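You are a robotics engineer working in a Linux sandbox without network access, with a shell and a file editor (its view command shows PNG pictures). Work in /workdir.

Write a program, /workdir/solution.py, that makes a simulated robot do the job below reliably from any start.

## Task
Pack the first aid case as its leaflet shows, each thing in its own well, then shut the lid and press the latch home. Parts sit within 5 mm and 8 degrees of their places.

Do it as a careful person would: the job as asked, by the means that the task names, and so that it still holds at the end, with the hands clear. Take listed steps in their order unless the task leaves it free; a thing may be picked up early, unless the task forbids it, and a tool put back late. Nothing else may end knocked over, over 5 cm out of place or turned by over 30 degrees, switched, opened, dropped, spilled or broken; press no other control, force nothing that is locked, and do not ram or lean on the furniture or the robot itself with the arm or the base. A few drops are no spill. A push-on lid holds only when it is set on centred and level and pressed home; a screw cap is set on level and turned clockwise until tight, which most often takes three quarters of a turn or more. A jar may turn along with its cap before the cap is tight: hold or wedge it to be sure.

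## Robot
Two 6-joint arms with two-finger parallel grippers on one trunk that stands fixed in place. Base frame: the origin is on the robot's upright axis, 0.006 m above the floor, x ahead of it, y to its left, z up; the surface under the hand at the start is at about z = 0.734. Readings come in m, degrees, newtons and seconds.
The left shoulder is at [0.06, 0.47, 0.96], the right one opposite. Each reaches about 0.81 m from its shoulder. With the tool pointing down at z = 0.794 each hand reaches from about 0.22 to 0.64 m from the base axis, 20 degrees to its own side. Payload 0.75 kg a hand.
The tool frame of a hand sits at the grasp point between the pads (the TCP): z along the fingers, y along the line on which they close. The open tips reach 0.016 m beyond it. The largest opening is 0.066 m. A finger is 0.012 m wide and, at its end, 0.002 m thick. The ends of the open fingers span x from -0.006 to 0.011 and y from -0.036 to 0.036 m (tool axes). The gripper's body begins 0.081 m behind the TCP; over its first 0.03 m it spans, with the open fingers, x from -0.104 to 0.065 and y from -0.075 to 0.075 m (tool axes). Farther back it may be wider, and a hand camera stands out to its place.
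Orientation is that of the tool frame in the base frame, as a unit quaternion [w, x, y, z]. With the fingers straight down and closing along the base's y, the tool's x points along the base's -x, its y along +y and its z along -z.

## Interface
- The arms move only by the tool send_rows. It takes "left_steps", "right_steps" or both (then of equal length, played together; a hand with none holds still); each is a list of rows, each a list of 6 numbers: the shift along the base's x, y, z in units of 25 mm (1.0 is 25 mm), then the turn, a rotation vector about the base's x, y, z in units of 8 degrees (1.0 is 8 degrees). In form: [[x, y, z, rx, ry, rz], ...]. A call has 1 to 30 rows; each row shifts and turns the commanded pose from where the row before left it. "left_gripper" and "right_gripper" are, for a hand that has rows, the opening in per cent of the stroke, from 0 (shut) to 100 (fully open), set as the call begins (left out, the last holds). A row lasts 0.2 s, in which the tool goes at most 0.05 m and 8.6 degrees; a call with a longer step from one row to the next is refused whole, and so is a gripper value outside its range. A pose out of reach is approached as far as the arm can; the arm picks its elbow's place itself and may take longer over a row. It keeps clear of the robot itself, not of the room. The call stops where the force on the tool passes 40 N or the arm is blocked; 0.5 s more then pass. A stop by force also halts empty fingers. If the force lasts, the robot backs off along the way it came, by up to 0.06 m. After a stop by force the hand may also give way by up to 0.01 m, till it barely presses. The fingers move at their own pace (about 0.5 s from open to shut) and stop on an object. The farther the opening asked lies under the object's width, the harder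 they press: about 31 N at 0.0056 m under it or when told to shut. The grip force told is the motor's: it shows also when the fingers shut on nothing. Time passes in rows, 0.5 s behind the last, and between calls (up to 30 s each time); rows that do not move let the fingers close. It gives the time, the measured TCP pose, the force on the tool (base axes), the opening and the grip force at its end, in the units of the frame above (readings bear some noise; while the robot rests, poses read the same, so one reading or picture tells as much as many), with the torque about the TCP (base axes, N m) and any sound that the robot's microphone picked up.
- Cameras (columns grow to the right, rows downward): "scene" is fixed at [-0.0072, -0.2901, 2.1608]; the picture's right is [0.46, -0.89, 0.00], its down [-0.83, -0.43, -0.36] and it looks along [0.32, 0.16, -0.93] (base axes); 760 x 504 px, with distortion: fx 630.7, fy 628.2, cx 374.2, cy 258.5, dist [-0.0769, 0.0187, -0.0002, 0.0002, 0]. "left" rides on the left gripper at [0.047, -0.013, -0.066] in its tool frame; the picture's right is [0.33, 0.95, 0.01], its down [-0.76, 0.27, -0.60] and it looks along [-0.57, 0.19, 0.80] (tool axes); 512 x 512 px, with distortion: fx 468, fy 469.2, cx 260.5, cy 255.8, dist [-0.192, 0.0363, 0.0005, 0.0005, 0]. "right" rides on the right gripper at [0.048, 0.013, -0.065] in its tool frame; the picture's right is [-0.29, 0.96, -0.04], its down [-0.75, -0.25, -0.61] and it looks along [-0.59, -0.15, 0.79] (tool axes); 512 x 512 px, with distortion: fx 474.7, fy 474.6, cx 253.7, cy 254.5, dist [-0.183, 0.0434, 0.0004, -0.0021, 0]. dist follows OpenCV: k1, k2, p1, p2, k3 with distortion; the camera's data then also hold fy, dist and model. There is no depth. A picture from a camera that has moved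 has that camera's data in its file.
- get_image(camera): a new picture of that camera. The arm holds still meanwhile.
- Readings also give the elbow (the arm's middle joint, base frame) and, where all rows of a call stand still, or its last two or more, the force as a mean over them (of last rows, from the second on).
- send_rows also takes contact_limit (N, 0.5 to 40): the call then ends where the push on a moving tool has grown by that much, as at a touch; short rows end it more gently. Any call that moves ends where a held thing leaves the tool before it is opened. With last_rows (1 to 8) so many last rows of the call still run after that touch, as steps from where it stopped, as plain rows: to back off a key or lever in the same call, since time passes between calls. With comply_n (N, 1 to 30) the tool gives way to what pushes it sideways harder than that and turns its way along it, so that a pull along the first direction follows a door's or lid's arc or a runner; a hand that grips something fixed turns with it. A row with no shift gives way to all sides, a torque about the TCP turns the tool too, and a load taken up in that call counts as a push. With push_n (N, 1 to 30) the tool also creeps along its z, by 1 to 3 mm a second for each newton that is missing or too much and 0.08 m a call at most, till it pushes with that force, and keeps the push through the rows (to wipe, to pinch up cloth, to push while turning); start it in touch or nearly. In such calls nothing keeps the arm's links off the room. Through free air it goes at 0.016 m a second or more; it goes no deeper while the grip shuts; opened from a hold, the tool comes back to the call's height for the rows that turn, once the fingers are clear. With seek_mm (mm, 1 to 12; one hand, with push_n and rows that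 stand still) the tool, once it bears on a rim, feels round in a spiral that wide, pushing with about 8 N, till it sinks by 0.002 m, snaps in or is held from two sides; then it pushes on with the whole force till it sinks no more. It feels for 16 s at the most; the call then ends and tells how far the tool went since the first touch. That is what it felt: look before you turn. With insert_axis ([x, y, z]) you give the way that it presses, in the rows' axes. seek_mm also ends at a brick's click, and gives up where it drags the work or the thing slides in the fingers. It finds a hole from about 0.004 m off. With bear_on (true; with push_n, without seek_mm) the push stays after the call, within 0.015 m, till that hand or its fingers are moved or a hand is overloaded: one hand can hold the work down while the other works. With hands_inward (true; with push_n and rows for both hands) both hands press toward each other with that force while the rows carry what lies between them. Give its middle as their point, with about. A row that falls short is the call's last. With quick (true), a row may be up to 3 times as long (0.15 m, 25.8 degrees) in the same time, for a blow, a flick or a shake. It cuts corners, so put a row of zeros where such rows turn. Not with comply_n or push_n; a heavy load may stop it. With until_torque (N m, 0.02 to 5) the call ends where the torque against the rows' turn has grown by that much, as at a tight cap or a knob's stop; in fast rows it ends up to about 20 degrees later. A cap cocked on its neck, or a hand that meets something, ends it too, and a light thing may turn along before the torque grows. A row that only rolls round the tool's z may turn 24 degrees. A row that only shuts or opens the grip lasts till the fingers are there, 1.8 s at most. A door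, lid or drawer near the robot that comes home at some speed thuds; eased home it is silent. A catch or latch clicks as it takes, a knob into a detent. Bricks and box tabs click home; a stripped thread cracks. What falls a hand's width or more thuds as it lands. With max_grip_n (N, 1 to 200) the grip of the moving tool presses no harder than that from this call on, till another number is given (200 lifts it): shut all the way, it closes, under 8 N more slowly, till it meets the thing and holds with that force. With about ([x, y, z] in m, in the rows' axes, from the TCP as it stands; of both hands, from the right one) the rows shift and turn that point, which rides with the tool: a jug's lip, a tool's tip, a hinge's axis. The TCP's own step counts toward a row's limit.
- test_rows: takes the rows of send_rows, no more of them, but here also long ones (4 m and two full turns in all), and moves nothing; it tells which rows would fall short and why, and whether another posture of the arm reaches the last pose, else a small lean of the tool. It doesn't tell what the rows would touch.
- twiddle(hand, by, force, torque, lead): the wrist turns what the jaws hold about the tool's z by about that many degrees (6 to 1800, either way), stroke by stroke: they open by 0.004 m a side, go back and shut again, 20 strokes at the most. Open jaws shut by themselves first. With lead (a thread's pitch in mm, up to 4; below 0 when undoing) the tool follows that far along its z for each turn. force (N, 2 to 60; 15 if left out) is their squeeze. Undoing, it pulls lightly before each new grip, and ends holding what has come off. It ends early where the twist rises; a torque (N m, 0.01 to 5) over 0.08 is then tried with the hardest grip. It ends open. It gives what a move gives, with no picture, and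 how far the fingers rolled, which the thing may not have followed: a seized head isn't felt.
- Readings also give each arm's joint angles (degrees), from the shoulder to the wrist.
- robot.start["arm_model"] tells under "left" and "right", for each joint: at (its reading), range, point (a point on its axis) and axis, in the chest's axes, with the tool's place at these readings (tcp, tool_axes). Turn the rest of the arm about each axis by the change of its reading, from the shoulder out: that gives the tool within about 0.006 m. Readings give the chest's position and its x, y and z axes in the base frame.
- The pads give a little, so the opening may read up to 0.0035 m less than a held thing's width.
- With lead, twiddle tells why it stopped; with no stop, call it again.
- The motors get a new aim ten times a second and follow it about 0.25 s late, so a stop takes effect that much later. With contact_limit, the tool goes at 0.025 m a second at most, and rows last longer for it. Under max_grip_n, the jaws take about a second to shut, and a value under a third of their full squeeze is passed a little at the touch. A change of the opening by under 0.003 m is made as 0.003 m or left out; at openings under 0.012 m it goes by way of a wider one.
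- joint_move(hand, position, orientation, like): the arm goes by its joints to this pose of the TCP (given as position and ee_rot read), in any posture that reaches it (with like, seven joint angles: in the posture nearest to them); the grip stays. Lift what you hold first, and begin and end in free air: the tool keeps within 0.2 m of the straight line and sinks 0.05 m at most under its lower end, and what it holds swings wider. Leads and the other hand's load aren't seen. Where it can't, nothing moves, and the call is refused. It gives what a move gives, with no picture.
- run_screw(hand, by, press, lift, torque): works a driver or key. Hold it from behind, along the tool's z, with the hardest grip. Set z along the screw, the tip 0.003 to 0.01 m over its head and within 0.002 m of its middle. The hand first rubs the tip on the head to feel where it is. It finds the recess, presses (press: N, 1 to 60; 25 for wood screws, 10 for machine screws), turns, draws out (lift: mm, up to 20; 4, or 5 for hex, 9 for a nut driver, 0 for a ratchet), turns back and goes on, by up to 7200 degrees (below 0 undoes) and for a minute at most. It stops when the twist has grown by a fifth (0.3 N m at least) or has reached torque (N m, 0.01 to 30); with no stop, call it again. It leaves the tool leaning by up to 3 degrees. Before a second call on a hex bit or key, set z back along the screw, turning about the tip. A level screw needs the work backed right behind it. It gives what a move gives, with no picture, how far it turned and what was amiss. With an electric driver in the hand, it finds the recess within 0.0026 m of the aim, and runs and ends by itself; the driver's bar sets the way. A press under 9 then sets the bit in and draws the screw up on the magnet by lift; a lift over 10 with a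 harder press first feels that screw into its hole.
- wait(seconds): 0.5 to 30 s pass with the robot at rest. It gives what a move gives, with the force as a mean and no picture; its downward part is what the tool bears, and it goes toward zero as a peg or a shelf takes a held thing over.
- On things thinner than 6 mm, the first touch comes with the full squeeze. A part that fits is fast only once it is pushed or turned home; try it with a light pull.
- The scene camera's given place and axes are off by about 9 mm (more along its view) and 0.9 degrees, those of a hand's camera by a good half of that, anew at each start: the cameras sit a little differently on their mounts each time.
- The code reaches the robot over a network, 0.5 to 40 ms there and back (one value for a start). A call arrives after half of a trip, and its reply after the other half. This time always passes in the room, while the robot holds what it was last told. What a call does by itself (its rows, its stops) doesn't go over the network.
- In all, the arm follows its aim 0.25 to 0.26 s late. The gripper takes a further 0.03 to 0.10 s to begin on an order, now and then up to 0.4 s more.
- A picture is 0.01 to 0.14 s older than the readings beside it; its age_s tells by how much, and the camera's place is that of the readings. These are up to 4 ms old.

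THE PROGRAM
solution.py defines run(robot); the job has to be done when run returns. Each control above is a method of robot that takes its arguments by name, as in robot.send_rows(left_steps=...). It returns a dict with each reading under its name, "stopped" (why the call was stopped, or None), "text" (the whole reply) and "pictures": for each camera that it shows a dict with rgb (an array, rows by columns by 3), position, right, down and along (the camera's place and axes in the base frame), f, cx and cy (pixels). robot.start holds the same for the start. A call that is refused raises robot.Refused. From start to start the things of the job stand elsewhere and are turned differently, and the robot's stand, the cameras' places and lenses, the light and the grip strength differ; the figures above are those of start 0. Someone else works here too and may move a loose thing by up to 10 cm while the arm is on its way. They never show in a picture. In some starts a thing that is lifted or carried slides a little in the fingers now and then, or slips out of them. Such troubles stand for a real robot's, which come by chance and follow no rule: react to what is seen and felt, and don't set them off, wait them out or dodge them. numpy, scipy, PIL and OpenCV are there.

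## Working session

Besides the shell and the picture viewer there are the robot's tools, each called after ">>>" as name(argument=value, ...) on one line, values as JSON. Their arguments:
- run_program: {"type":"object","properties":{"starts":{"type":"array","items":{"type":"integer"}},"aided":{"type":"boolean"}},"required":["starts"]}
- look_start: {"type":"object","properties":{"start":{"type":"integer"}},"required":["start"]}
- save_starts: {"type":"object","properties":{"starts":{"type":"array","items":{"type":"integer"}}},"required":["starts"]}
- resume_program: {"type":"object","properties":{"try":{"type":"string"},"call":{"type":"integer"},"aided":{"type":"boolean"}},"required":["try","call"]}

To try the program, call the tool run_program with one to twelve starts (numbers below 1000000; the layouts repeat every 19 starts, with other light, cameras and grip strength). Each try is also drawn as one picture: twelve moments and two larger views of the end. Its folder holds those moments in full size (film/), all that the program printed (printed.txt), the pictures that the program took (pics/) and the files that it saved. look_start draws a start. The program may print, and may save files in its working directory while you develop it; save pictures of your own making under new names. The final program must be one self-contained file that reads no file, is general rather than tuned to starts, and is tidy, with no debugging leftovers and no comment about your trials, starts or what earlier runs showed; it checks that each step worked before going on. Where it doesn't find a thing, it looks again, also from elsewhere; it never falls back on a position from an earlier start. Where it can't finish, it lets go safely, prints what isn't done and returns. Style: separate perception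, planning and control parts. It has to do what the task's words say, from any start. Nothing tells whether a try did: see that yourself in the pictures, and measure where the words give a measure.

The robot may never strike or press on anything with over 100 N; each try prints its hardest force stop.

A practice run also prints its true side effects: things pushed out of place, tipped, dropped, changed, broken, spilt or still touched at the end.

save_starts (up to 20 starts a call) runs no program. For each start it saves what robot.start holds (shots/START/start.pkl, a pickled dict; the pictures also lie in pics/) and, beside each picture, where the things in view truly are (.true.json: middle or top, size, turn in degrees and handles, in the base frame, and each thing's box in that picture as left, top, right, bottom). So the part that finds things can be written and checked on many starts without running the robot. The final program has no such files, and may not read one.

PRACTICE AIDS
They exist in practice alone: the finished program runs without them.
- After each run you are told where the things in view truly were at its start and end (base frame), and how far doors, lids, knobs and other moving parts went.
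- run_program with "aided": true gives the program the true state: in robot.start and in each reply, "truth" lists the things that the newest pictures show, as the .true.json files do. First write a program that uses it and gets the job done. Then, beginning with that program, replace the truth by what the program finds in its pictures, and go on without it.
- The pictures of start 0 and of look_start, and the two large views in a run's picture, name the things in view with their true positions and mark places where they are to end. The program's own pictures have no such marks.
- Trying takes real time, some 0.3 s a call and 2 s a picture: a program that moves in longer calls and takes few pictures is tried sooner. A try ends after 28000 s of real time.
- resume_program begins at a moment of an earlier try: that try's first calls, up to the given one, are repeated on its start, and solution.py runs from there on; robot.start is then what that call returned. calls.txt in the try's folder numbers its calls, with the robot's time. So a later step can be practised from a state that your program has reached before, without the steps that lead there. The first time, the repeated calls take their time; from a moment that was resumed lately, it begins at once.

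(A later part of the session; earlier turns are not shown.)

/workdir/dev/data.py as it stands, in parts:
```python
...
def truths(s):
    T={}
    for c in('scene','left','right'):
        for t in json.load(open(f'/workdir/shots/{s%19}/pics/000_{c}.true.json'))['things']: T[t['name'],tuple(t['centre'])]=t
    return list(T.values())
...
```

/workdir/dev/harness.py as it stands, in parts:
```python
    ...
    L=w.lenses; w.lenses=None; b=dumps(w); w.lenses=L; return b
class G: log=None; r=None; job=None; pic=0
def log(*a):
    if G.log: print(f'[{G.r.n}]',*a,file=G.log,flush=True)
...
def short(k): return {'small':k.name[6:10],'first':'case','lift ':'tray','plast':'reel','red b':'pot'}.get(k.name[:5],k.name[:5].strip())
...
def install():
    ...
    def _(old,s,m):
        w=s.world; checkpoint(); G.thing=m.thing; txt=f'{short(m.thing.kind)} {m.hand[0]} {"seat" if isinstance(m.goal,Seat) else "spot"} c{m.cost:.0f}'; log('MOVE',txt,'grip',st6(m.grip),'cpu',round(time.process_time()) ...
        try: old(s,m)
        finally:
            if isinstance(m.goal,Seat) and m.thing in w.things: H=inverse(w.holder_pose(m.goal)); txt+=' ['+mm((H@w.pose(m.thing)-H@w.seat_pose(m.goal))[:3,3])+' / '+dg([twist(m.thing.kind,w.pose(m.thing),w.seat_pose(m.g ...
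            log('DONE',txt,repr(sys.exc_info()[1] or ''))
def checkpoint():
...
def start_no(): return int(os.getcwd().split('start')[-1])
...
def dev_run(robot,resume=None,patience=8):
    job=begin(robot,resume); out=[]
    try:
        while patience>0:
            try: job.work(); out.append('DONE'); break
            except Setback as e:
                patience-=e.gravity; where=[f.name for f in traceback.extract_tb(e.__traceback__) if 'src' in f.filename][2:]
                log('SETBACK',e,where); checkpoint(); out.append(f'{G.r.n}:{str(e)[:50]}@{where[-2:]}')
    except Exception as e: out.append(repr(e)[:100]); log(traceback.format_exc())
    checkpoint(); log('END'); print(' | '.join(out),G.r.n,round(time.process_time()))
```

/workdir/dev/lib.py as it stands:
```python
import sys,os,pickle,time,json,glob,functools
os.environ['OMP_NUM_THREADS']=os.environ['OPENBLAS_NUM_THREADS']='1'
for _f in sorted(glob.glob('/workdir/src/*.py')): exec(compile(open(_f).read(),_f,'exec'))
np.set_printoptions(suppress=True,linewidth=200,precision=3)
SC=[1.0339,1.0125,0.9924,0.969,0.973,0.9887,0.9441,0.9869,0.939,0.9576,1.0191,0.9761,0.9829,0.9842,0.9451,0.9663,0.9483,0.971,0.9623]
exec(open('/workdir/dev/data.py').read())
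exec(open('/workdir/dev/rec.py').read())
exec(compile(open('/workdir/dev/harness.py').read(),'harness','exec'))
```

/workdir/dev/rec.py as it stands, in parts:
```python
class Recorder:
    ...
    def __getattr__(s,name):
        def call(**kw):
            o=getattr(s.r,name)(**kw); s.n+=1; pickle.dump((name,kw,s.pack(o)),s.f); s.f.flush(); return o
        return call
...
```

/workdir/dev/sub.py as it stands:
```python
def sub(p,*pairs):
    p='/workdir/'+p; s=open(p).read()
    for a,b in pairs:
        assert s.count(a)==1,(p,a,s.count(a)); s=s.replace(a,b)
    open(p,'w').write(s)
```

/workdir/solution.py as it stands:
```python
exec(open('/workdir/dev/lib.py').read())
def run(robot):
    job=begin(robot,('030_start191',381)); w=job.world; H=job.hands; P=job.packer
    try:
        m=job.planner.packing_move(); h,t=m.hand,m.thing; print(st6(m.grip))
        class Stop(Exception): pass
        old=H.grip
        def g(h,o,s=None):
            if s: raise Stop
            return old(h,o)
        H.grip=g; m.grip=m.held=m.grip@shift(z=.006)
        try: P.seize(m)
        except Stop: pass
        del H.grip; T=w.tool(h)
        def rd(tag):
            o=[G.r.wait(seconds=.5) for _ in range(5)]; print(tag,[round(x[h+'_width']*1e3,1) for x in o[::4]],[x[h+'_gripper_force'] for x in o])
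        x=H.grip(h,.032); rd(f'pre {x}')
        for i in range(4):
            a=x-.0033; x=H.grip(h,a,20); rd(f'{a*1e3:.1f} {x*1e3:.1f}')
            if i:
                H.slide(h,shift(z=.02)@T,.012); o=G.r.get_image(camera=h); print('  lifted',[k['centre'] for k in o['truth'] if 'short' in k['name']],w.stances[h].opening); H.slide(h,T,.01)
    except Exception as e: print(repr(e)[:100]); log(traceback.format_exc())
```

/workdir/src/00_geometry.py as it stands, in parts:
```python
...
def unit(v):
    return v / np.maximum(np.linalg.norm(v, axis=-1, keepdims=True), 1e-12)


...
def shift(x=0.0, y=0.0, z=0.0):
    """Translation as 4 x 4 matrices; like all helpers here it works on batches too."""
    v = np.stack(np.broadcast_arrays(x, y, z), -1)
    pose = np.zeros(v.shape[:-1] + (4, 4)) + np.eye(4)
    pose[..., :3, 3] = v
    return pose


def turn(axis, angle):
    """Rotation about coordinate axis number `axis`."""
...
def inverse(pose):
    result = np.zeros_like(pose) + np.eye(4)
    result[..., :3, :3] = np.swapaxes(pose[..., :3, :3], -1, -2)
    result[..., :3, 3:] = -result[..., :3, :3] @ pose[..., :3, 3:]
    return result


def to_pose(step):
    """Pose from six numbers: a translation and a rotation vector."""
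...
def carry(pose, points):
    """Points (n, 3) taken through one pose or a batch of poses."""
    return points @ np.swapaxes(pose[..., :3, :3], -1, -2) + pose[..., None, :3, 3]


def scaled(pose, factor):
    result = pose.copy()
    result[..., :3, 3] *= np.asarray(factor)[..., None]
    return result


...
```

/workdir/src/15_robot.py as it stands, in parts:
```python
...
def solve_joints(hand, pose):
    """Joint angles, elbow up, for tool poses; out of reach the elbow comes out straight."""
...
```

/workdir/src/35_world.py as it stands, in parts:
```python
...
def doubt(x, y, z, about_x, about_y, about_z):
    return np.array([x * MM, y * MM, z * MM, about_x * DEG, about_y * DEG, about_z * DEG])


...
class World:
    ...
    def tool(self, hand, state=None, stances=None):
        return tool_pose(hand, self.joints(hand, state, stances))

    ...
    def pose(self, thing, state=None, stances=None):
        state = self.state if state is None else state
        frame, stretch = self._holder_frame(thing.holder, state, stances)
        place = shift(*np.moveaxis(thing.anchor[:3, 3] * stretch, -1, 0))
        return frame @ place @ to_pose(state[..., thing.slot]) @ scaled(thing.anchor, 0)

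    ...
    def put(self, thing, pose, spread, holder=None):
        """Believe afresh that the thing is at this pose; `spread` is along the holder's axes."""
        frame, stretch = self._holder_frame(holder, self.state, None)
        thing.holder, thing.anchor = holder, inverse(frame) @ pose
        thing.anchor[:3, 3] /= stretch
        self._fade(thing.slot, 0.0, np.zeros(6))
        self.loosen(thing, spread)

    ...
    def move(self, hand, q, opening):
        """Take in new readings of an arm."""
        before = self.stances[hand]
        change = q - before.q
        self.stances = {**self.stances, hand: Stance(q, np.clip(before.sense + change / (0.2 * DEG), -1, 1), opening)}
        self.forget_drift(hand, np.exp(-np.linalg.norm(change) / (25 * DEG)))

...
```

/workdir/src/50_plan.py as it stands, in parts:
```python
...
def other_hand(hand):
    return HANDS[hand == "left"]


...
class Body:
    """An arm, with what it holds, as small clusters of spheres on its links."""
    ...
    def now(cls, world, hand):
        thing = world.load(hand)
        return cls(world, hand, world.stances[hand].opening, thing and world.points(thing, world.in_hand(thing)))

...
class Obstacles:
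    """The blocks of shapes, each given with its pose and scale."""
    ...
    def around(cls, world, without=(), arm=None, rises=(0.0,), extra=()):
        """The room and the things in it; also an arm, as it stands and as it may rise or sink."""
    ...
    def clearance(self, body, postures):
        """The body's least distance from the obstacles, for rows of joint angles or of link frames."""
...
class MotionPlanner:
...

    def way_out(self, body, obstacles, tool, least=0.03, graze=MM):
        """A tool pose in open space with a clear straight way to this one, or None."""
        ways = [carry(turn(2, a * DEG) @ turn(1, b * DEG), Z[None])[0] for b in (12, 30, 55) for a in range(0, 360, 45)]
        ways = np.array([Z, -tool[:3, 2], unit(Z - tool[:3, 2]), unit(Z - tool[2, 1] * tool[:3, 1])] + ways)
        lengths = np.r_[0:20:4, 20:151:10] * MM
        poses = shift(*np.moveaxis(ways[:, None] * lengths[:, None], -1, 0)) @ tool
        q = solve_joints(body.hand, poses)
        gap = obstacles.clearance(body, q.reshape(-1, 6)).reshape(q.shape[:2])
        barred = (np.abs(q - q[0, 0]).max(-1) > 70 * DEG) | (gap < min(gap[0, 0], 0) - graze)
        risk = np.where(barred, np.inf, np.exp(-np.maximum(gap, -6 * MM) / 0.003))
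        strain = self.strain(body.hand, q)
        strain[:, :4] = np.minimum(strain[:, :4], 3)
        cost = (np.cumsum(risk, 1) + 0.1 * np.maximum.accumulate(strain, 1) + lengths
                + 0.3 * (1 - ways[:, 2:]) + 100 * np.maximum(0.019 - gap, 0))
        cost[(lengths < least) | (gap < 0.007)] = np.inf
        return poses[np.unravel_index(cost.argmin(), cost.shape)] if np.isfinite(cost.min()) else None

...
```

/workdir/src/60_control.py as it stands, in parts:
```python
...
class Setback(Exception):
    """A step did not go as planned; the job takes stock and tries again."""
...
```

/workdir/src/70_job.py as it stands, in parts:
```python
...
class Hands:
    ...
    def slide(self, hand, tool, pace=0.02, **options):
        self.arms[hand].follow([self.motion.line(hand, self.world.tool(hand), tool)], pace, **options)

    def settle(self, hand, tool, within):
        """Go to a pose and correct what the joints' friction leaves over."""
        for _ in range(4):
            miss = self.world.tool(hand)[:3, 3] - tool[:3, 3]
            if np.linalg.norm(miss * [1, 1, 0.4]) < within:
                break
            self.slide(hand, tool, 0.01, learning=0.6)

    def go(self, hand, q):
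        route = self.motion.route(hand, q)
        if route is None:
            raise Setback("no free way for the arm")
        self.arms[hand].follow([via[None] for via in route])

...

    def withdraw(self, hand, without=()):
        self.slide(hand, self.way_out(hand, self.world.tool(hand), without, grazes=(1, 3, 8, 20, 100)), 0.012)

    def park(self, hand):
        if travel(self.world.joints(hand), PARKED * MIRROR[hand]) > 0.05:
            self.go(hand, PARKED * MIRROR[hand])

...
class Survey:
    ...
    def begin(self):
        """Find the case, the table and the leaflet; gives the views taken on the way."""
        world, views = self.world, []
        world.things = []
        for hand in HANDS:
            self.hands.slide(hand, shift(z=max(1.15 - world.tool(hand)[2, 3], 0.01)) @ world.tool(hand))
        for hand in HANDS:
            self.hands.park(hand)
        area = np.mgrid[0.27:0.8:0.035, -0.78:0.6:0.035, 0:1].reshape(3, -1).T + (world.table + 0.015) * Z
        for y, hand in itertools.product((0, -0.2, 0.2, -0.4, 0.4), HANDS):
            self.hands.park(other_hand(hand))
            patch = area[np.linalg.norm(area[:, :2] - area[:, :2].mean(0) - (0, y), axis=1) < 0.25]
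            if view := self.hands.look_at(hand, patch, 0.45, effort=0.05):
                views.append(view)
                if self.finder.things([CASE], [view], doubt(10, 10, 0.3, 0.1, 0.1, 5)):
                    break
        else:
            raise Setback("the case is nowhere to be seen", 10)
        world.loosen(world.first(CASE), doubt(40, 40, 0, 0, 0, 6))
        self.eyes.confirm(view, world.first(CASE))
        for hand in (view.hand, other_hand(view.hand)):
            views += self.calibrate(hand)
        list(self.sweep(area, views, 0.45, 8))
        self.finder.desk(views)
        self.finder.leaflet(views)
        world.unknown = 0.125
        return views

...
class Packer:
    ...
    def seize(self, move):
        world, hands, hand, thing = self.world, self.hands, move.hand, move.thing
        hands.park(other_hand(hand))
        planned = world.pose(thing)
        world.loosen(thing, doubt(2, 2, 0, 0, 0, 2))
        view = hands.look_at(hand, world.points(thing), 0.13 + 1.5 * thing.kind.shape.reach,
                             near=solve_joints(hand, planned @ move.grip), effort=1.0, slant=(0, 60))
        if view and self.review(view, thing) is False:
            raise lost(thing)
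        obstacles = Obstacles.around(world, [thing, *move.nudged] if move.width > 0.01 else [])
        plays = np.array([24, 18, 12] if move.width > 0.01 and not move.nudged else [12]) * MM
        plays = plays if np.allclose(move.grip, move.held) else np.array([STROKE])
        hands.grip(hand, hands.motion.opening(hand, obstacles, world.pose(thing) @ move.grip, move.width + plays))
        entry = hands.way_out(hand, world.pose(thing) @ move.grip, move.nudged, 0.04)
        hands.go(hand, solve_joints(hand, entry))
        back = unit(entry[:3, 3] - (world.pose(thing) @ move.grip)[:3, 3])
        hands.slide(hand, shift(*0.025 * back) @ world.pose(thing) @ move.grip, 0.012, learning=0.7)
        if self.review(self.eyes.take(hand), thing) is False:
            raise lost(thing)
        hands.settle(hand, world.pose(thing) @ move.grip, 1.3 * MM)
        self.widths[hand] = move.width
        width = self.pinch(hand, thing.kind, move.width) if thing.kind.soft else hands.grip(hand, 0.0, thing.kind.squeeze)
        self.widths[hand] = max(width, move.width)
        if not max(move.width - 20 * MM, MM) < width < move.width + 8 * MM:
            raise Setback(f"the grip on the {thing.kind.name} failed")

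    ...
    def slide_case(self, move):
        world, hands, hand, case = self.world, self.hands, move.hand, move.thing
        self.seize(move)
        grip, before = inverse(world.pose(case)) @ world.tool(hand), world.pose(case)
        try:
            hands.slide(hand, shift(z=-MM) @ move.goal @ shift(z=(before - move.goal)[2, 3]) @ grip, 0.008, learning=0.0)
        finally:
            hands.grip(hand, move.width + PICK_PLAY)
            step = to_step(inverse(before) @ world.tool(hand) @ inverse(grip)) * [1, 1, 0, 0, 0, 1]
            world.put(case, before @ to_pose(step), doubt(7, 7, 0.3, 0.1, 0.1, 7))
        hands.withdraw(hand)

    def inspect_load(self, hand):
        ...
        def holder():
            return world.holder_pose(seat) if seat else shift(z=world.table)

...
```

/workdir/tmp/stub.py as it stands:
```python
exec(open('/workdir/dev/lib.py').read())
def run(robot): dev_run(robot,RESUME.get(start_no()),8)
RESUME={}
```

```bash
cd /workdir; cat > tmp/e.py <<'EOF'
exec(open('dev/sub.py').read())
sub('src/50_plan.py',
('''    def way_out(self, body, obstacles, tool, least=0.03, graze=MM):
''','''    def _probe(self, body, obstacles, tool, ways, lengths):
        """Poses, joint angles, clearances and summed-up costs along straight ways from a tool pose."""
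        poses = shift(*np.moveaxis(ways[:, None] * lengths[:, None], -1, 0)) @ tool
        q = solve_joints(body.hand, poses)
        gap = obstacles.clearance(body, q.reshape(-1, 6)).reshape(q.shape[:2])
        strain = np.minimum(self.strain(body.hand, q), np.where(lengths < 0.015, 3, np.inf))
        cost = np.cumsum(np.exp(-np.maximum(gap, -6 * MM) / 0.003), 1) + 0.1 * np.maximum.accumulate(strain, 1)
        return poses, q, gap, cost + 0.3 * (1 - ways[:, 2:])

    def back_off(self, body, obstacles, tool):
        """The best short shift out of a grip; if it can, it keeps the thing midway between the jaws."""
        pitch, sideways = np.mgrid[-75:76:15, -24:25:12].reshape(2, -1) * DEG
        ways = -(tool @ turn(1, pitch) @ turn(0, sideways))[:, :3, 2]
        cost = self._probe(body, obstacles, tool, ways, np.arange(5, 26, 5) * MM)[3][:, -1]
        return 25 * MM * ways[np.argmin(cost + 20 * np.abs(sideways) + 20 * np.maximum(0.4 - ways[:, 2], 0))]

    def way_out(self, body, obstacles, tool, least=0.03, graze=MM):
'''),
('''        poses = shift(*np.moveaxis(ways[:, None] * lengths[:, None], -1, 0)) @ tool
        q = solve_joints(body.hand, poses)
        gap = obstacles.clearance(body, q.reshape(-1, 6)).reshape(q.shape[:2])
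        barred = (np.abs(q - q[0, 0]).max(-1) > 70 * DEG) | (gap < min(gap[0, 0], 0) - graze)
        risk = np.where(barred, np.inf, np.exp(-np.maximum(gap, -6 * MM) / 0.003))
        strain = self.strain(body.hand, q)
        strain[:, :4] = np.minimum(strain[:, :4], 3)
        cost = (np.cumsum(risk, 1) + 0.1 * np.maximum.accumulate(strain, 1) + lengths
                + 0.3 * (1 - ways[:, 2:]) + 100 * np.maximum(0.019 - gap, 0))
        cost[(lengths < least) | (gap < 0.007)] = np.inf
''','''        poses, q, gap, cost = self._probe(body, obstacles, tool, ways, lengths)
        barred = (np.abs(q - q[0, 0]).max(-1) > 70 * DEG) | (gap < min(gap[0, 0], 0) - graze)
        cost += lengths + 100 * np.maximum(0.019 - gap, 0)
        cost[np.logical_or.accumulate(barred, 1) | (lengths < least) | (gap < 0.007)] = np.inf
'''))
sub('src/70_job.py',
('''        for _ in range(4):
            miss = self.world.tool(hand)[:3, 3] - tool[:3, 3]
            if np.linalg.norm(miss * [1, 1, 0.4]) < within:
                break
''','''        for attempt in range(4):
            miss = self.world.tool(hand)[:3, 3] - tool[:3, 3]
            if np.linalg.norm(miss * [1, 1, 0.4]) < within:
                break
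            if attempt and np.linalg.norm(miss) > 8 * MM:
                raise Setback("something is in the hand's way")
'''),
('''    def withdraw(self, hand, without=()):
''','''    def back_off(self, hand, tool, without=()):
        return shift(*self.motion.back_off(Body.now(self.world, hand), Obstacles.around(self.world, without), tool))

    def withdraw(self, hand, without=()):
'''),
('''        entry = hands.way_out(hand, world.pose(thing) @ move.grip, move.nudged, 0.04)
        hands.go(hand, solve_joints(hand, entry))
        back = unit(entry[:3, 3] - (world.pose(thing) @ move.grip)[:3, 3])
        hands.slide(hand, shift(*0.025 * back) @ world.pose(thing) @ move.grip, 0.012, learning=0.7)
''','''        back = hands.back_off(hand, world.pose(thing) @ move.grip, move.nudged)
        hands.go(hand, solve_joints(hand, hands.way_out(hand, back @ world.pose(thing) @ move.grip, move.nudged, 0.02)))
        hands.slide(hand, back @ world.pose(thing) @ move.grip, 0.012, learning=0.7)
'''),
('''        plays = np.array([24, 18, 12] if move.width > 0.01 and not move.nudged else [12]) * MM
''','''        plays = np.array([12] if move.nudged else [24, 18, 12]) * MM
'''),
('''        hands.park(other_hand(hand))
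        hands.withdraw(hand, [thing])
''','''        hands.park(other_hand(hand))
        hands.slide(hand, hands.back_off(hand, world.tool(hand)) @ world.tool(hand), 0.012)
        hands.withdraw(hand)
'''),
('''            world.put(case, before @ to_pose(step), doubt(7, 7, 0.3, 0.1, 0.1, 7))
''','''            world.put(case, before @ to_pose(step), doubt(7, 7, 0.3, 0.1, 0.1, 7))
        hands.slide(hand, hands.back_off(hand, world.tool(hand)) @ world.tool(hand), 0.012)
'''),
('''        self.slide(hand, self.way_out(hand, self.world.tool(hand), without, grazes=(1, 3, 8, 20, 100)), 0.012)''',
'''        self.slide(hand, self.way_out(hand, self.world.tool(hand), without, 0.02, (1, 3, 8, 20, 100)), 0.012)'''))
EOF
python tmp/e.py; cat dev/t_mock.py dev/tr.py; python - <<'EOF'
exec(open('/workdir/dev/lib.py').read())
for t in truths(0)[:20]: print(t)
EOF
ls runs/030_start190 | head -20; cat src/35_world.py
```

```text
exec(open('/workdir/dev/lib.py').read()); exec(open('/workdir/dev/mock.py').read())
for d in sys.argv[1:]:
    d=d.split('/')[-1]; job=surveyed(d); w=job.world; r=mock(job,f'/workdir/tmp/mock_{d}.txt'); t0=time.time(); G.pic=0
    try: job.work()
    except Setback as e: print(d,e,[f.name for f in traceback.extract_tb(e.__traceback__) if 'src' in f.filename]); open(f'/workdir/tmp/stuck_{d}.pkl','wb').write(dumps(job.world))
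    G.log.close(); print(d,'calls',r.n,'rows',r.rows,'pics',G.pic,'cpu',round(time.time()-t0),', '.join(' '.join(l.split()[2:6]).replace(' seat','') for l in open(G.log.name) if ' MOVE ' in l),flush=True)
def tr(tag,h):
    o=G.r.get_image(camera='scene'); T={t['name']:t for t in o['truth']}; a=G.job.hands.arms[h].reply; c=T.get('first aid case',{})
    print(tag,[T.get(k,{}).get('now') for k in ('case lid','green latch','green case handle')],c.get('centre'),c.get('yaw'),c.get('tilt'),np.round(a[h+'_force']),[l for l in a['text'].split('\n') if 'ound' in l or 'heard' in l])
{'name': 'first aid case', 'centre': [0.419, -0.032, 0.784], 'size': [0.275, 0.182, 0.099], 'yaw': 177.0, 'tilt': 0, 'foot_top_z': [0.734, 0.833], 'box': [340, -19, 528, 235]}
{'name': 'white dressing carton', 'centre': [0.312, -0.163, 0.753], 'size': [0.047, 0.112, 0.037], 'yaw': 87.0, 'tilt': 0, 'foot_top_z': [0.734, 0.771], 'box': [231, -21, 312, 35]}
{'name': 'purple lozenge carton', 'centre': [0.368, 0.301, 0.76], 'size': [0.031, 0.053, 0.051], 'yaw': 135.0, 'tilt': 0, 'foot_top_z': [0.734, 0.785]}
{'name': 'yellow plaster carton', 'centre': [0.445, 0.336, 0.774], 'size': [0.031, 0.076, 0.079], 'yaw': 23.0, 'tilt': 0, 'foot_top_z': [0.734, 0.814]}
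{'name': 'small saline bottle', 'centre': [0.62, 0.296, 0.795], 'size': [0.046, 0.046, 0.121], 'yaw': -180.0, 'tilt': 0, 'foot_top_z': [0.734, 0.855]}
{'name': 'small antiseptic bottle', 'centre': [0.288, 0.116, 0.795], 'size': [0.046, 0.046, 0.121], 'yaw': 84.0, 'tilt': 0, 'foot_top_z': [0.734, 0.855]}
{'name': 'red balm pot', 'centre': [0.504, -0.375, 0.757], 'size': [0.043, 0.043, 0.046], 'yaw': -78.0, 'tilt': 0, 'foot_top_z': [0.734, 0.78], 'box': [93, 225, 142, 289]}
{'name': 'long crepe bandage', 'centre': [0.513, 0.373, 0.749], 'corners': [[0.502, 0.424, 0.751], [0.495, 0.324, 0.746], [0.525, 0.322, 0.751], [0.532, 0.422, 0.746]], 'top_z': 0.763}
{'name': 'long crepe bandage', 'centre': [0.522, 0.114, 0.749], 'corners': [[0.47, 0.123, 0.746], [0.473, 0.093, 0.751], [0.573, 0.104, 0.746], [0.57, 0.134, 0.751]], 'top_z': 0.763}
{'name': 'long crepe bandage', 'centre': [0.587, 0.2, 0.749], 'corners': [[0.537, 0.183, 0.746], [0.555, 0.158, 0.751], [0.637, 0.217, 0.746], [0.619, 0.242, 0.751]], 'top_z': 0.763}
{'name': 'lift out tray', 'centre': [0.355, -0.318, 0.748], 'size': [0.123, 0.159, 0.029], 'yaw': -61.0, 'tilt': 0, 'foot_top_z': [0.734, 0.763], 'box': [-23, -21, 215, 199]}
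{'name': 'short crepe bandage', 'centre': [0.375, 0.211, 0.747], 'corners': [[0.358, 0.182, 0.753], [0.385, 0.179, 0.747], [0.392, 0.239, 0.747], [0.364, 0.242, 0.753]], 'top_z': 0.76}
{'name': 'plaster tape reel', 'centre': [0.46, -0.199, 0.748], 'size': [0.04, 0.04, 0.028], 'yaw': 101.0, 'tilt': 0, 'foot_top_z': [0.734, 0.762], 'box': [253, 116, 301, 171]}
{'name': 'plaster tape reel', 'centre': [0.38, -0.525, 0.748], 'size': [0.04, 0.04, 0.028], 'yaw': 125.0, 'tilt': 0, 'foot_top_z': [0.734, 0.762]}
{'name': 'green latch', 'centre': [0.412, -0.192, 1.011], 'handles': [[0.412, -0.194, 1.031]], 'moves': 'turns', 'axis': [1.0, -0.05, 0.0], 'pivot': [0.412, -0.188, 0.996], 'now': 70.0, 'shut_open': [0.0, 80.0], 'box': [291, 146, 380, 414]}
{'name': 'case lid', 'centre': [0.412, -0.177, 0.909], 'handles': [[0.326, -0.178, 0.997]], 'moves': 'turns', 'axis': [1.0, -0.05, 0.0], 'pivot': [0.415, -0.118, 0.836], 'now': 110.0, 'shut_open': [0.0, 110.0], 'box': [159, -19, 417, 456]}
calls.txt
ck
film
film.png
log.txt
pics
printed.txt
rec.pkl
solution.py
@dataclass(eq=False)
class Thing:
    kind: Kind
    slot: slice  # its six numbers in the world's state
    holder: object = None  # None on the table, else a hand or another thing
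    anchor: np.ndarray = None  # pose in the holder, before the state's correction
    seat: Seat = None  # set once it is packed
    astray: bool = False  # it has to be looked for


@dataclass
class Stance:
    """What an arm reads: joint angles, the way each joint last moved, the gripper's opening."""
    q: np.ndarray
    sense: np.ndarray
    opening: float


@dataclass
class View:
    hand: str
    picture: Picture
    stances: dict
    classes: np.ndarray = None

    def cells(self, points):
        """Column and row in `classes` of points in the camera's frame."""
        cells = np.clip(self.picture.project(points) / 2 + 0.5, 0, self.picture.size // 2 - 1).astype(int)
        return cells[..., 0], cells[..., 1]


ARM_DOUBT = np.r_[np.array([1.5, 0.8, 0.8, 3.2, 1.5, 3.2]) * DEG,  # zero error of each joint
                  np.array([0.05, 0.05, 0.07, 0.15, 0.08, 0.15]) * DEG,  # its play
                  np.array([0.05, 0.05, 0.07, 0.12, 0.12, 0.15]) * DEG,  # its error of the moment
                  [4 * MM] * 3, [0.4 * DEG] * 3]  # the camera on its mount
ZERO, PLAY, DRIFT, MOUNT = ({hand: slice(24 * h + 6 * k, 24 * h + 6 * k + 6) for h, hand in enumerate(HANDS)}
                            for k in range(4))
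HEIGHT, SCALE = 48, 49


def doubt(x, y, z, about_x, about_y, about_z):
    return np.array([x * MM, y * MM, z * MM, about_x * DEG, about_y * DEG, about_z * DEG])


def read_tool(reply, hand):
    pose = shift(*reply[f"{hand}_position"])
    pose[:3, :3] = Rotation.from_quat(np.roll(reply[f"{hand}_ee_rot"], -1)).as_matrix()
    return pose


def read_camera(picture):
    pose = shift(*picture["position"])
    pose[:3, :3] = Rotation.from_matrix(np.array([picture[k] for k in ("right", "down", "along")]).T).as_matrix()
    return pose


def read_joints(reply, hand):
    """From the tool's pose, which is read more finely than the angles are."""
    return solve_joints(hand, read_tool(reply, hand))


class World:
    """A Kalman filter over the errors of arms and cameras, the table and the poses of all things."""

    def __init__(self, start):
        self.mounts = {hand: inverse(read_tool(start, hand)) @ read_camera(start["pictures"][hand]) for hand in HANDS}
        self.stances = {hand: Stance(read_joints(start, hand), np.zeros(6), start[f"{hand}_width"]) for hand in HANDS}
        self.lenses = {hand: Picture(start["pictures"][hand]) for hand in HANDS}
        for hand, lens in self.lenses.items():
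            border = cv2.erode(lens.valid.astype(np.uint8), np.ones((41, 41)), borderValue=0)
            lens.valid = (border > 0) & ~lens.fingers(self.mounts[hand], STROKE, 20)
        self.state = np.r_[np.zeros(48), 0.738, 0.98]
        self.covariance = np.diag(np.r_[ARM_DOUBT, ARM_DOUBT, 0.012, 0.04] ** 2)
        self.things = []
        self.lid, self.latch = 110 * DEG, 70 * DEG
        self.desk = shift(0.57, 0.02) @ turn(2, 4 * DEG)  # the middle of the table, at first with its walls as near as may be
        self.leaflet = None  # shape and pose
        self.ghosts = []  # shapes and poses of what may still be where it was
        self.unknown = 0.3  # how tall the things on the table may be that are not found yet

    @property
    def table(self):
        return self.state[HEIGHT]

    @property
    def scale(self):
        return self.state[SCALE]

    def all(self, kind):
        return [thing for thing in self.things if thing.kind is kind]

    def first(self, kind):
        return next(iter(self.all(kind)), None)

    def zero(self, hand):
        return self.state[ZERO[hand]]

    def joints(self, hand, state=None, stances=None):
        state, stance = self.state if state is None else state, (stances or self.stances)[hand]
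        return stance.q + state[..., ZERO[hand]] - stance.sense * state[..., PLAY[hand]] + state[..., DRIFT[hand]]

    def tool(self, hand, state=None, stances=None):
        return tool_pose(hand, self.joints(hand, state, stances))

    def mount(self, hand, state=None):
        return self.mounts[hand] @ to_pose((self.state if state is None else state)[..., MOUNT[hand]])

    def camera(self, view, state=None):
        return self.tool(view.hand, state, view.stances) @ self.mount(view.hand, state)

    def pose(self, thing, state=None, stances=None):
        state = self.state if state is None else state
        frame, stretch = self._holder_frame(thing.holder, state, stances)
        place = shift(*np.moveaxis(thing.anchor[:3, 3] * stretch, -1, 0))
        return frame @ place @ to_pose(state[..., thing.slot]) @ scaled(thing.anchor, 0)

    def _holder_frame(self, holder, state, stances):
        """The holder's pose, and how an offset from it grows with the size of the things."""
        growth = state[..., SCALE, None] - 1
        if holder is None:
            return shift(z=state[..., HEIGHT]), 1 + growth * Z
        if holder in HANDS:
            return self.tool(holder, state, stances), 1 + 0 * growth
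        return self.pose(holder, state, stances), 1 + growth

    def within(self, kind, pose):
        """A pose in the model of the case or the tray, taken to the base frame."""
        return self.pose(self.first(kind)) @ scaled(pose, self.scale)

    def holder_pose(self, seat):
        """The pose of the seat's holder, once that is packed itself."""
        if seat.holder is TRAY and not self.filled(TRAY_SEAT):
            return self.within(CASE, TRAY_SEAT.pose)
        return self.pose(self.first(seat.holder))

    def seat_pose(self, seat):
        return self.holder_pose(seat) @ scaled(seat.pose, self.scale)

    def filled(self, seat):
        return any(thing.seat is seat for thing in self.things)

    def contents(self, holder):
        direct = [thing for thing in self.things if thing.holder is holder]
        return direct + [inner for thing in direct for inner in self.contents(thing)]

    def load(self, hand):
        return next((thing for thing in self.things if thing.holder == hand), None)

    def in_hand(self, thing):
        return inverse(self.tool(thing.holder)) @ self.pose(thing)

    def points(self, thing, pose=None, most=150):
        return carry(self.pose(thing) if pose is None else pose, thin_out(thing.kind.shape.skin, most) * self.scale)

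    def covers(self):
        """Shape and pose of the lid and of the latch."""
        if not self.first(CASE):
            return []
        return [(LID, self.within(CASE, lid_pose(self.lid))), (LATCH.shape, self.within(CASE, latch_pose(self.lid, self.latch)))]

    def solids(self, camera, without=(), stances=None):
        """All that can hide a thing from a camera, as shapes with poses in it, in model units."""
        stances = stances or self.stances
        placed = [(thing.kind.shape, self.pose(thing, None, stances)) for thing in self.things if thing not in without]
        placed += [(hand_shape(stances[hand].opening, self.scale), self.tool(hand, None, stances)) for hand in HANDS]
        placed += [] if self.first(LATCH) else self.covers()[1:]
        return [(shape, scaled(inverse(camera) @ pose, 1 / self.scale)) for shape, pose in placed]

    def add(self, kind, pose, spread, holder=None):
        count = len(self.state)
        thing = Thing(kind, slice(count, count + 6))
        self.state, self.covariance = np.pad(self.state, (0, 6)), np.pad(self.covariance, (0, 6))
        self.things.append(thing)
        self.put(thing, pose, spread, holder)
        return thing

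    @contextmanager
    def supposing(self):
        """Whatever is added, moved or learnt inside this block is forgotten after it."""
        before = self.state.copy(), self.covariance.copy(), list(self.things), self.lid, self.latch
        fields = [dict(vars(thing)) for thing in self.things]
        try:
            yield
        finally:
            self.state, self.covariance, self.things, self.lid, self.latch = before
            for thing, values in zip(self.things, fields):
                vars(thing).update(values)

    def uncertainty(self, quantity):
        """The covariance of something that depends on the state."""
        values = quantity(self.state + 1e-5 * np.eye(len(self.state) + 1)[:, 1:])
        slope = (values[1:] - values[0]) / 1e-5
        return slope.T @ self.covariance @ slope

    def missing(self):
        kinds = [CASE] + [seat.kind for seat in SEATS]
        for thing in self.things:
            kinds.remove(thing.kind)
        return kinds

    def put(self, thing, pose, spread, holder=None):
        """Believe afresh that the thing is at this pose; `spread` is along the holder's axes."""
        frame, stretch = self._holder_frame(holder, self.state, None)
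        thing.holder, thing.anchor = holder, inverse(frame) @ pose
        thing.anchor[:3, 3] /= stretch
        self._fade(thing.slot, 0.0, np.zeros(6))
        self.loosen(thing, spread)

    def loosen(self, thing, spread):
        """Allow that the thing has moved; one that is held turns about the pads."""
        root = np.diag(spread)
        if thing.holder in HANDS:
            root[:3, 3:] = np.cross(root[3:, 3:], thing.anchor[:3, 3] - PAD).T
        self.covariance[thing.slot, thing.slot] += root @ root.T

    def _fade(self, slot, kept, spread):
        self.state[slot] *= kept
        self.covariance[slot] *= kept
        self.covariance[:, slot] *= kept
        self.covariance[slot, slot] += np.diag((1 - kept ** 2) * spread ** 2)

    def move(self, hand, q, opening):
        """Take in new readings of an arm."""
        before = self.stances[hand]
        change = q - before.q
        self.stances = {**self.stances, hand: Stance(q, np.clip(before.sense + change / (0.2 * DEG), -1, 1), opening)}
        self.forget_drift(hand, np.exp(-np.linalg.norm(change) / (25 * DEG)))

    def forget_drift(self, hand, kept=0.0):
        self._fade(DRIFT[hand], kept, ARM_DOUBT[12:18])

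    def seen_from(self, view, thing, state=None):
        """The thing's pose in the camera, in the units of its model."""
        state = self.state if state is None else state
        return scaled(inverse(self.camera(view, state)) @ self.pose(thing, state, view.stances), 1 / state[..., SCALE])

    def _linearise(self, view, thing, about, state):
        nudged = state + 1e-5 * np.eye(len(state) + 1)[:, 1:]
        steps = to_step(inverse(about) @ self.seen_from(view, thing, nudged))
        return steps[0], (steps[1:] - steps[0]).T / 1e-5

    def match(self, view, thing):
        """Fit the thing's model to the picture, within what is believed of its pose."""
        believed = self.seen_from(view, thing)
        slope = self._linearise(view, thing, believed, self.state)[1]
        spread = np.linalg.cholesky(slope @ self.covariance @ slope.T + model_doubt(thing, believed))
        camera = self.camera(view)
        return fit_pose(view.picture, thing.kind.shape, believed, spread, self.solids(camera, [thing], view.stances), camera[2, :3])

    def absorb(self, view, thing, match):
        """Correct the state by a match."""
        damping = np.linalg.inv(np.eye(6) + match.normal @ model_doubt(thing, match.about))
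        normal, pull, state = damping @ match.normal, damping @ match.pull, self.state
        for _ in range(3):
            step, slope = self._linearise(view, thing, match.about, state)
            lever = self.covariance @ slope.T
            gain = lever @ np.linalg.inv(np.eye(6) + normal @ slope @ lever)
            state = self.state + gain @ (pull - normal @ (step + slope @ (self.state - state)))
        shrink = gain @ normal @ lever.T
        self.state, self.covariance = state, self.covariance - (shrink + shrink.T) / 2


def model_doubt(thing, pose):
    """How far a fit at this pose in a camera may err; a squeezed thing seems nearer or farther than it is."""
    covariance = np.diag(doubt(0.25, 0.25, 0.25, 0.08, 0.08, 0.08) ** 2)
    if thing.kind.soft and thing.holder in HANDS:
        eye = inverse(pose)[:3, 3]
        for error in (np.r_[0.05 * eye, 0, 0, 0], np.r_[0, 0, 0, 8 * DEG * np.cross(Z, unit(eye))]):
            covariance += np.outer(error, error)
    return covariance
```

```bash
cd /workdir; time python dev/t_mock.py 010_start2 2>&1 | tail -8
```

```text
010_start2 calls 490 rows 5199 pics 166 cpu 135 long r spot c4, long r spot c9, sali l spot c1, anti l spot c1, case r spot c2, white r c6, purpl r c5, pot l c3, yello r c10, long l c4, long r c4, long r c5, sali r c0, anti r c1, tray r c1, short r c10, reel r c2, reel l c5
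real	2m15.896s
user	2m14.731s
sys	0m0.643s
```

```bash
cd /workdir; cat >> dev/harness.py <<'EOF'

def true_offsets(truth,seats,s):
    """true offset of the things from their seats, in the holder's axes"""
    out=[]; sc=SC[s%19]
    for seat in seats:
        hs=[t for t in truth if t['name']==seat.holder.name]; ts=[t for t in truth if t['name']==seat.kind.name]
        if not hs or not ts: out.append(short(seat.kind)+'?'); continue
        h=hs[0]; H=shift(h['centre'][0],h['centre'][1],h['foot_top_z'][0])@turn(2,h['yaw']*DEG)
        if seat.holder is CASE: H=H@shift(0,-2*MM*sc,2.5*MM*sc)
        mid=(scaled(seat.pose,sc)@np.r_[seat.kind.shape.middle*sc,1])[:3]
        t=min(ts,key=lambda t:np.linalg.norm(carry(inverse(H),np.array([t['centre']]))[0]-mid)); e=carry(inverse(H),np.array([t['centre']]))[0]-mid
        if 'corners' in t:
            c=np.array(t['corners']); a=unit(max([c[1]-c[0]+c[2]-c[3],c[2]-c[1]+c[3]-c[0]],key=np.linalg.norm)); ang=np.arccos(min(1,abs(a@(H@seat.pose)[:3,2])))/DEG
        else:
            ang=t.get('tilt',0); ang=min(ang,180-ang)
            if not seat.kind.round: ang=np.hypot(ang,(t['yaw']-h['yaw']+90)%180-90)
        out.append(f'{short(seat.kind)} {e[0]*1e3:.0f},{e[1]*1e3:.0f},{e[2]*1e3:.0f}/{ang:.0f}'+'!'*bool(np.linalg.norm(e)>4.5*MM or ang>6.5))
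    return out
EOF
cat > tmp/e.py <<'EOF'
exec(open('dev/sub.py').read())
sub('dev/rec.py',("o=getattr(s.r,name)(**kw); s.n+=1;","o=getattr(s.r,name)(**kw); s.n+=1; s.truth=o.get('truth') if name=='get_image' else s.truth;"),("s.n=0;","s.n=0; s.truth=None;"))
sub('dev/harness.py',("            log('DONE',txt,","            if isinstance(m.goal,Seat) and G.r.truth: t=true_offsets(G.r.truth,[m.goal],start_no())[0]; txt+=' TRUE '+t; G.flags+=[t]*('!' in t)\n            log('DONE',txt,"),
("class G: log=None;","class G: flags=[]; log=None;"),("print(' | '.join(out),G.r.n","print(' | '.join(out+G.flags),G.r.n"))
EOF
python tmp/e.py; cp tmp/stub.py solution.py; python -c "exec(open('/workdir/dev/lib.py').read()); print(true_offsets(truths(0),SEATS,0))"; df -h /workdir | tail -1; du -sh runs
```

```text
['white 195,138,-6/90!', 'purpl 106,-362,-6/42!', 'pot -65,376,-7/0!', 'yello -66,-367,-6/26!', 'long -113,-202,-43/90!', 'long -113,-149,-43/90!', 'long -113,-96,-43/90!', 'sali -291,-377,-7/0!', 'anti 31,-98,-7/0!', 'tray 120,291,-67/58!', 'short -494,274,-3/55!', 'reel -33,111,-3/0!', 'reel -33,188,-3/0!']
/dev/vda        252G  4.3G   77G   6% /
2.6G	runs
```

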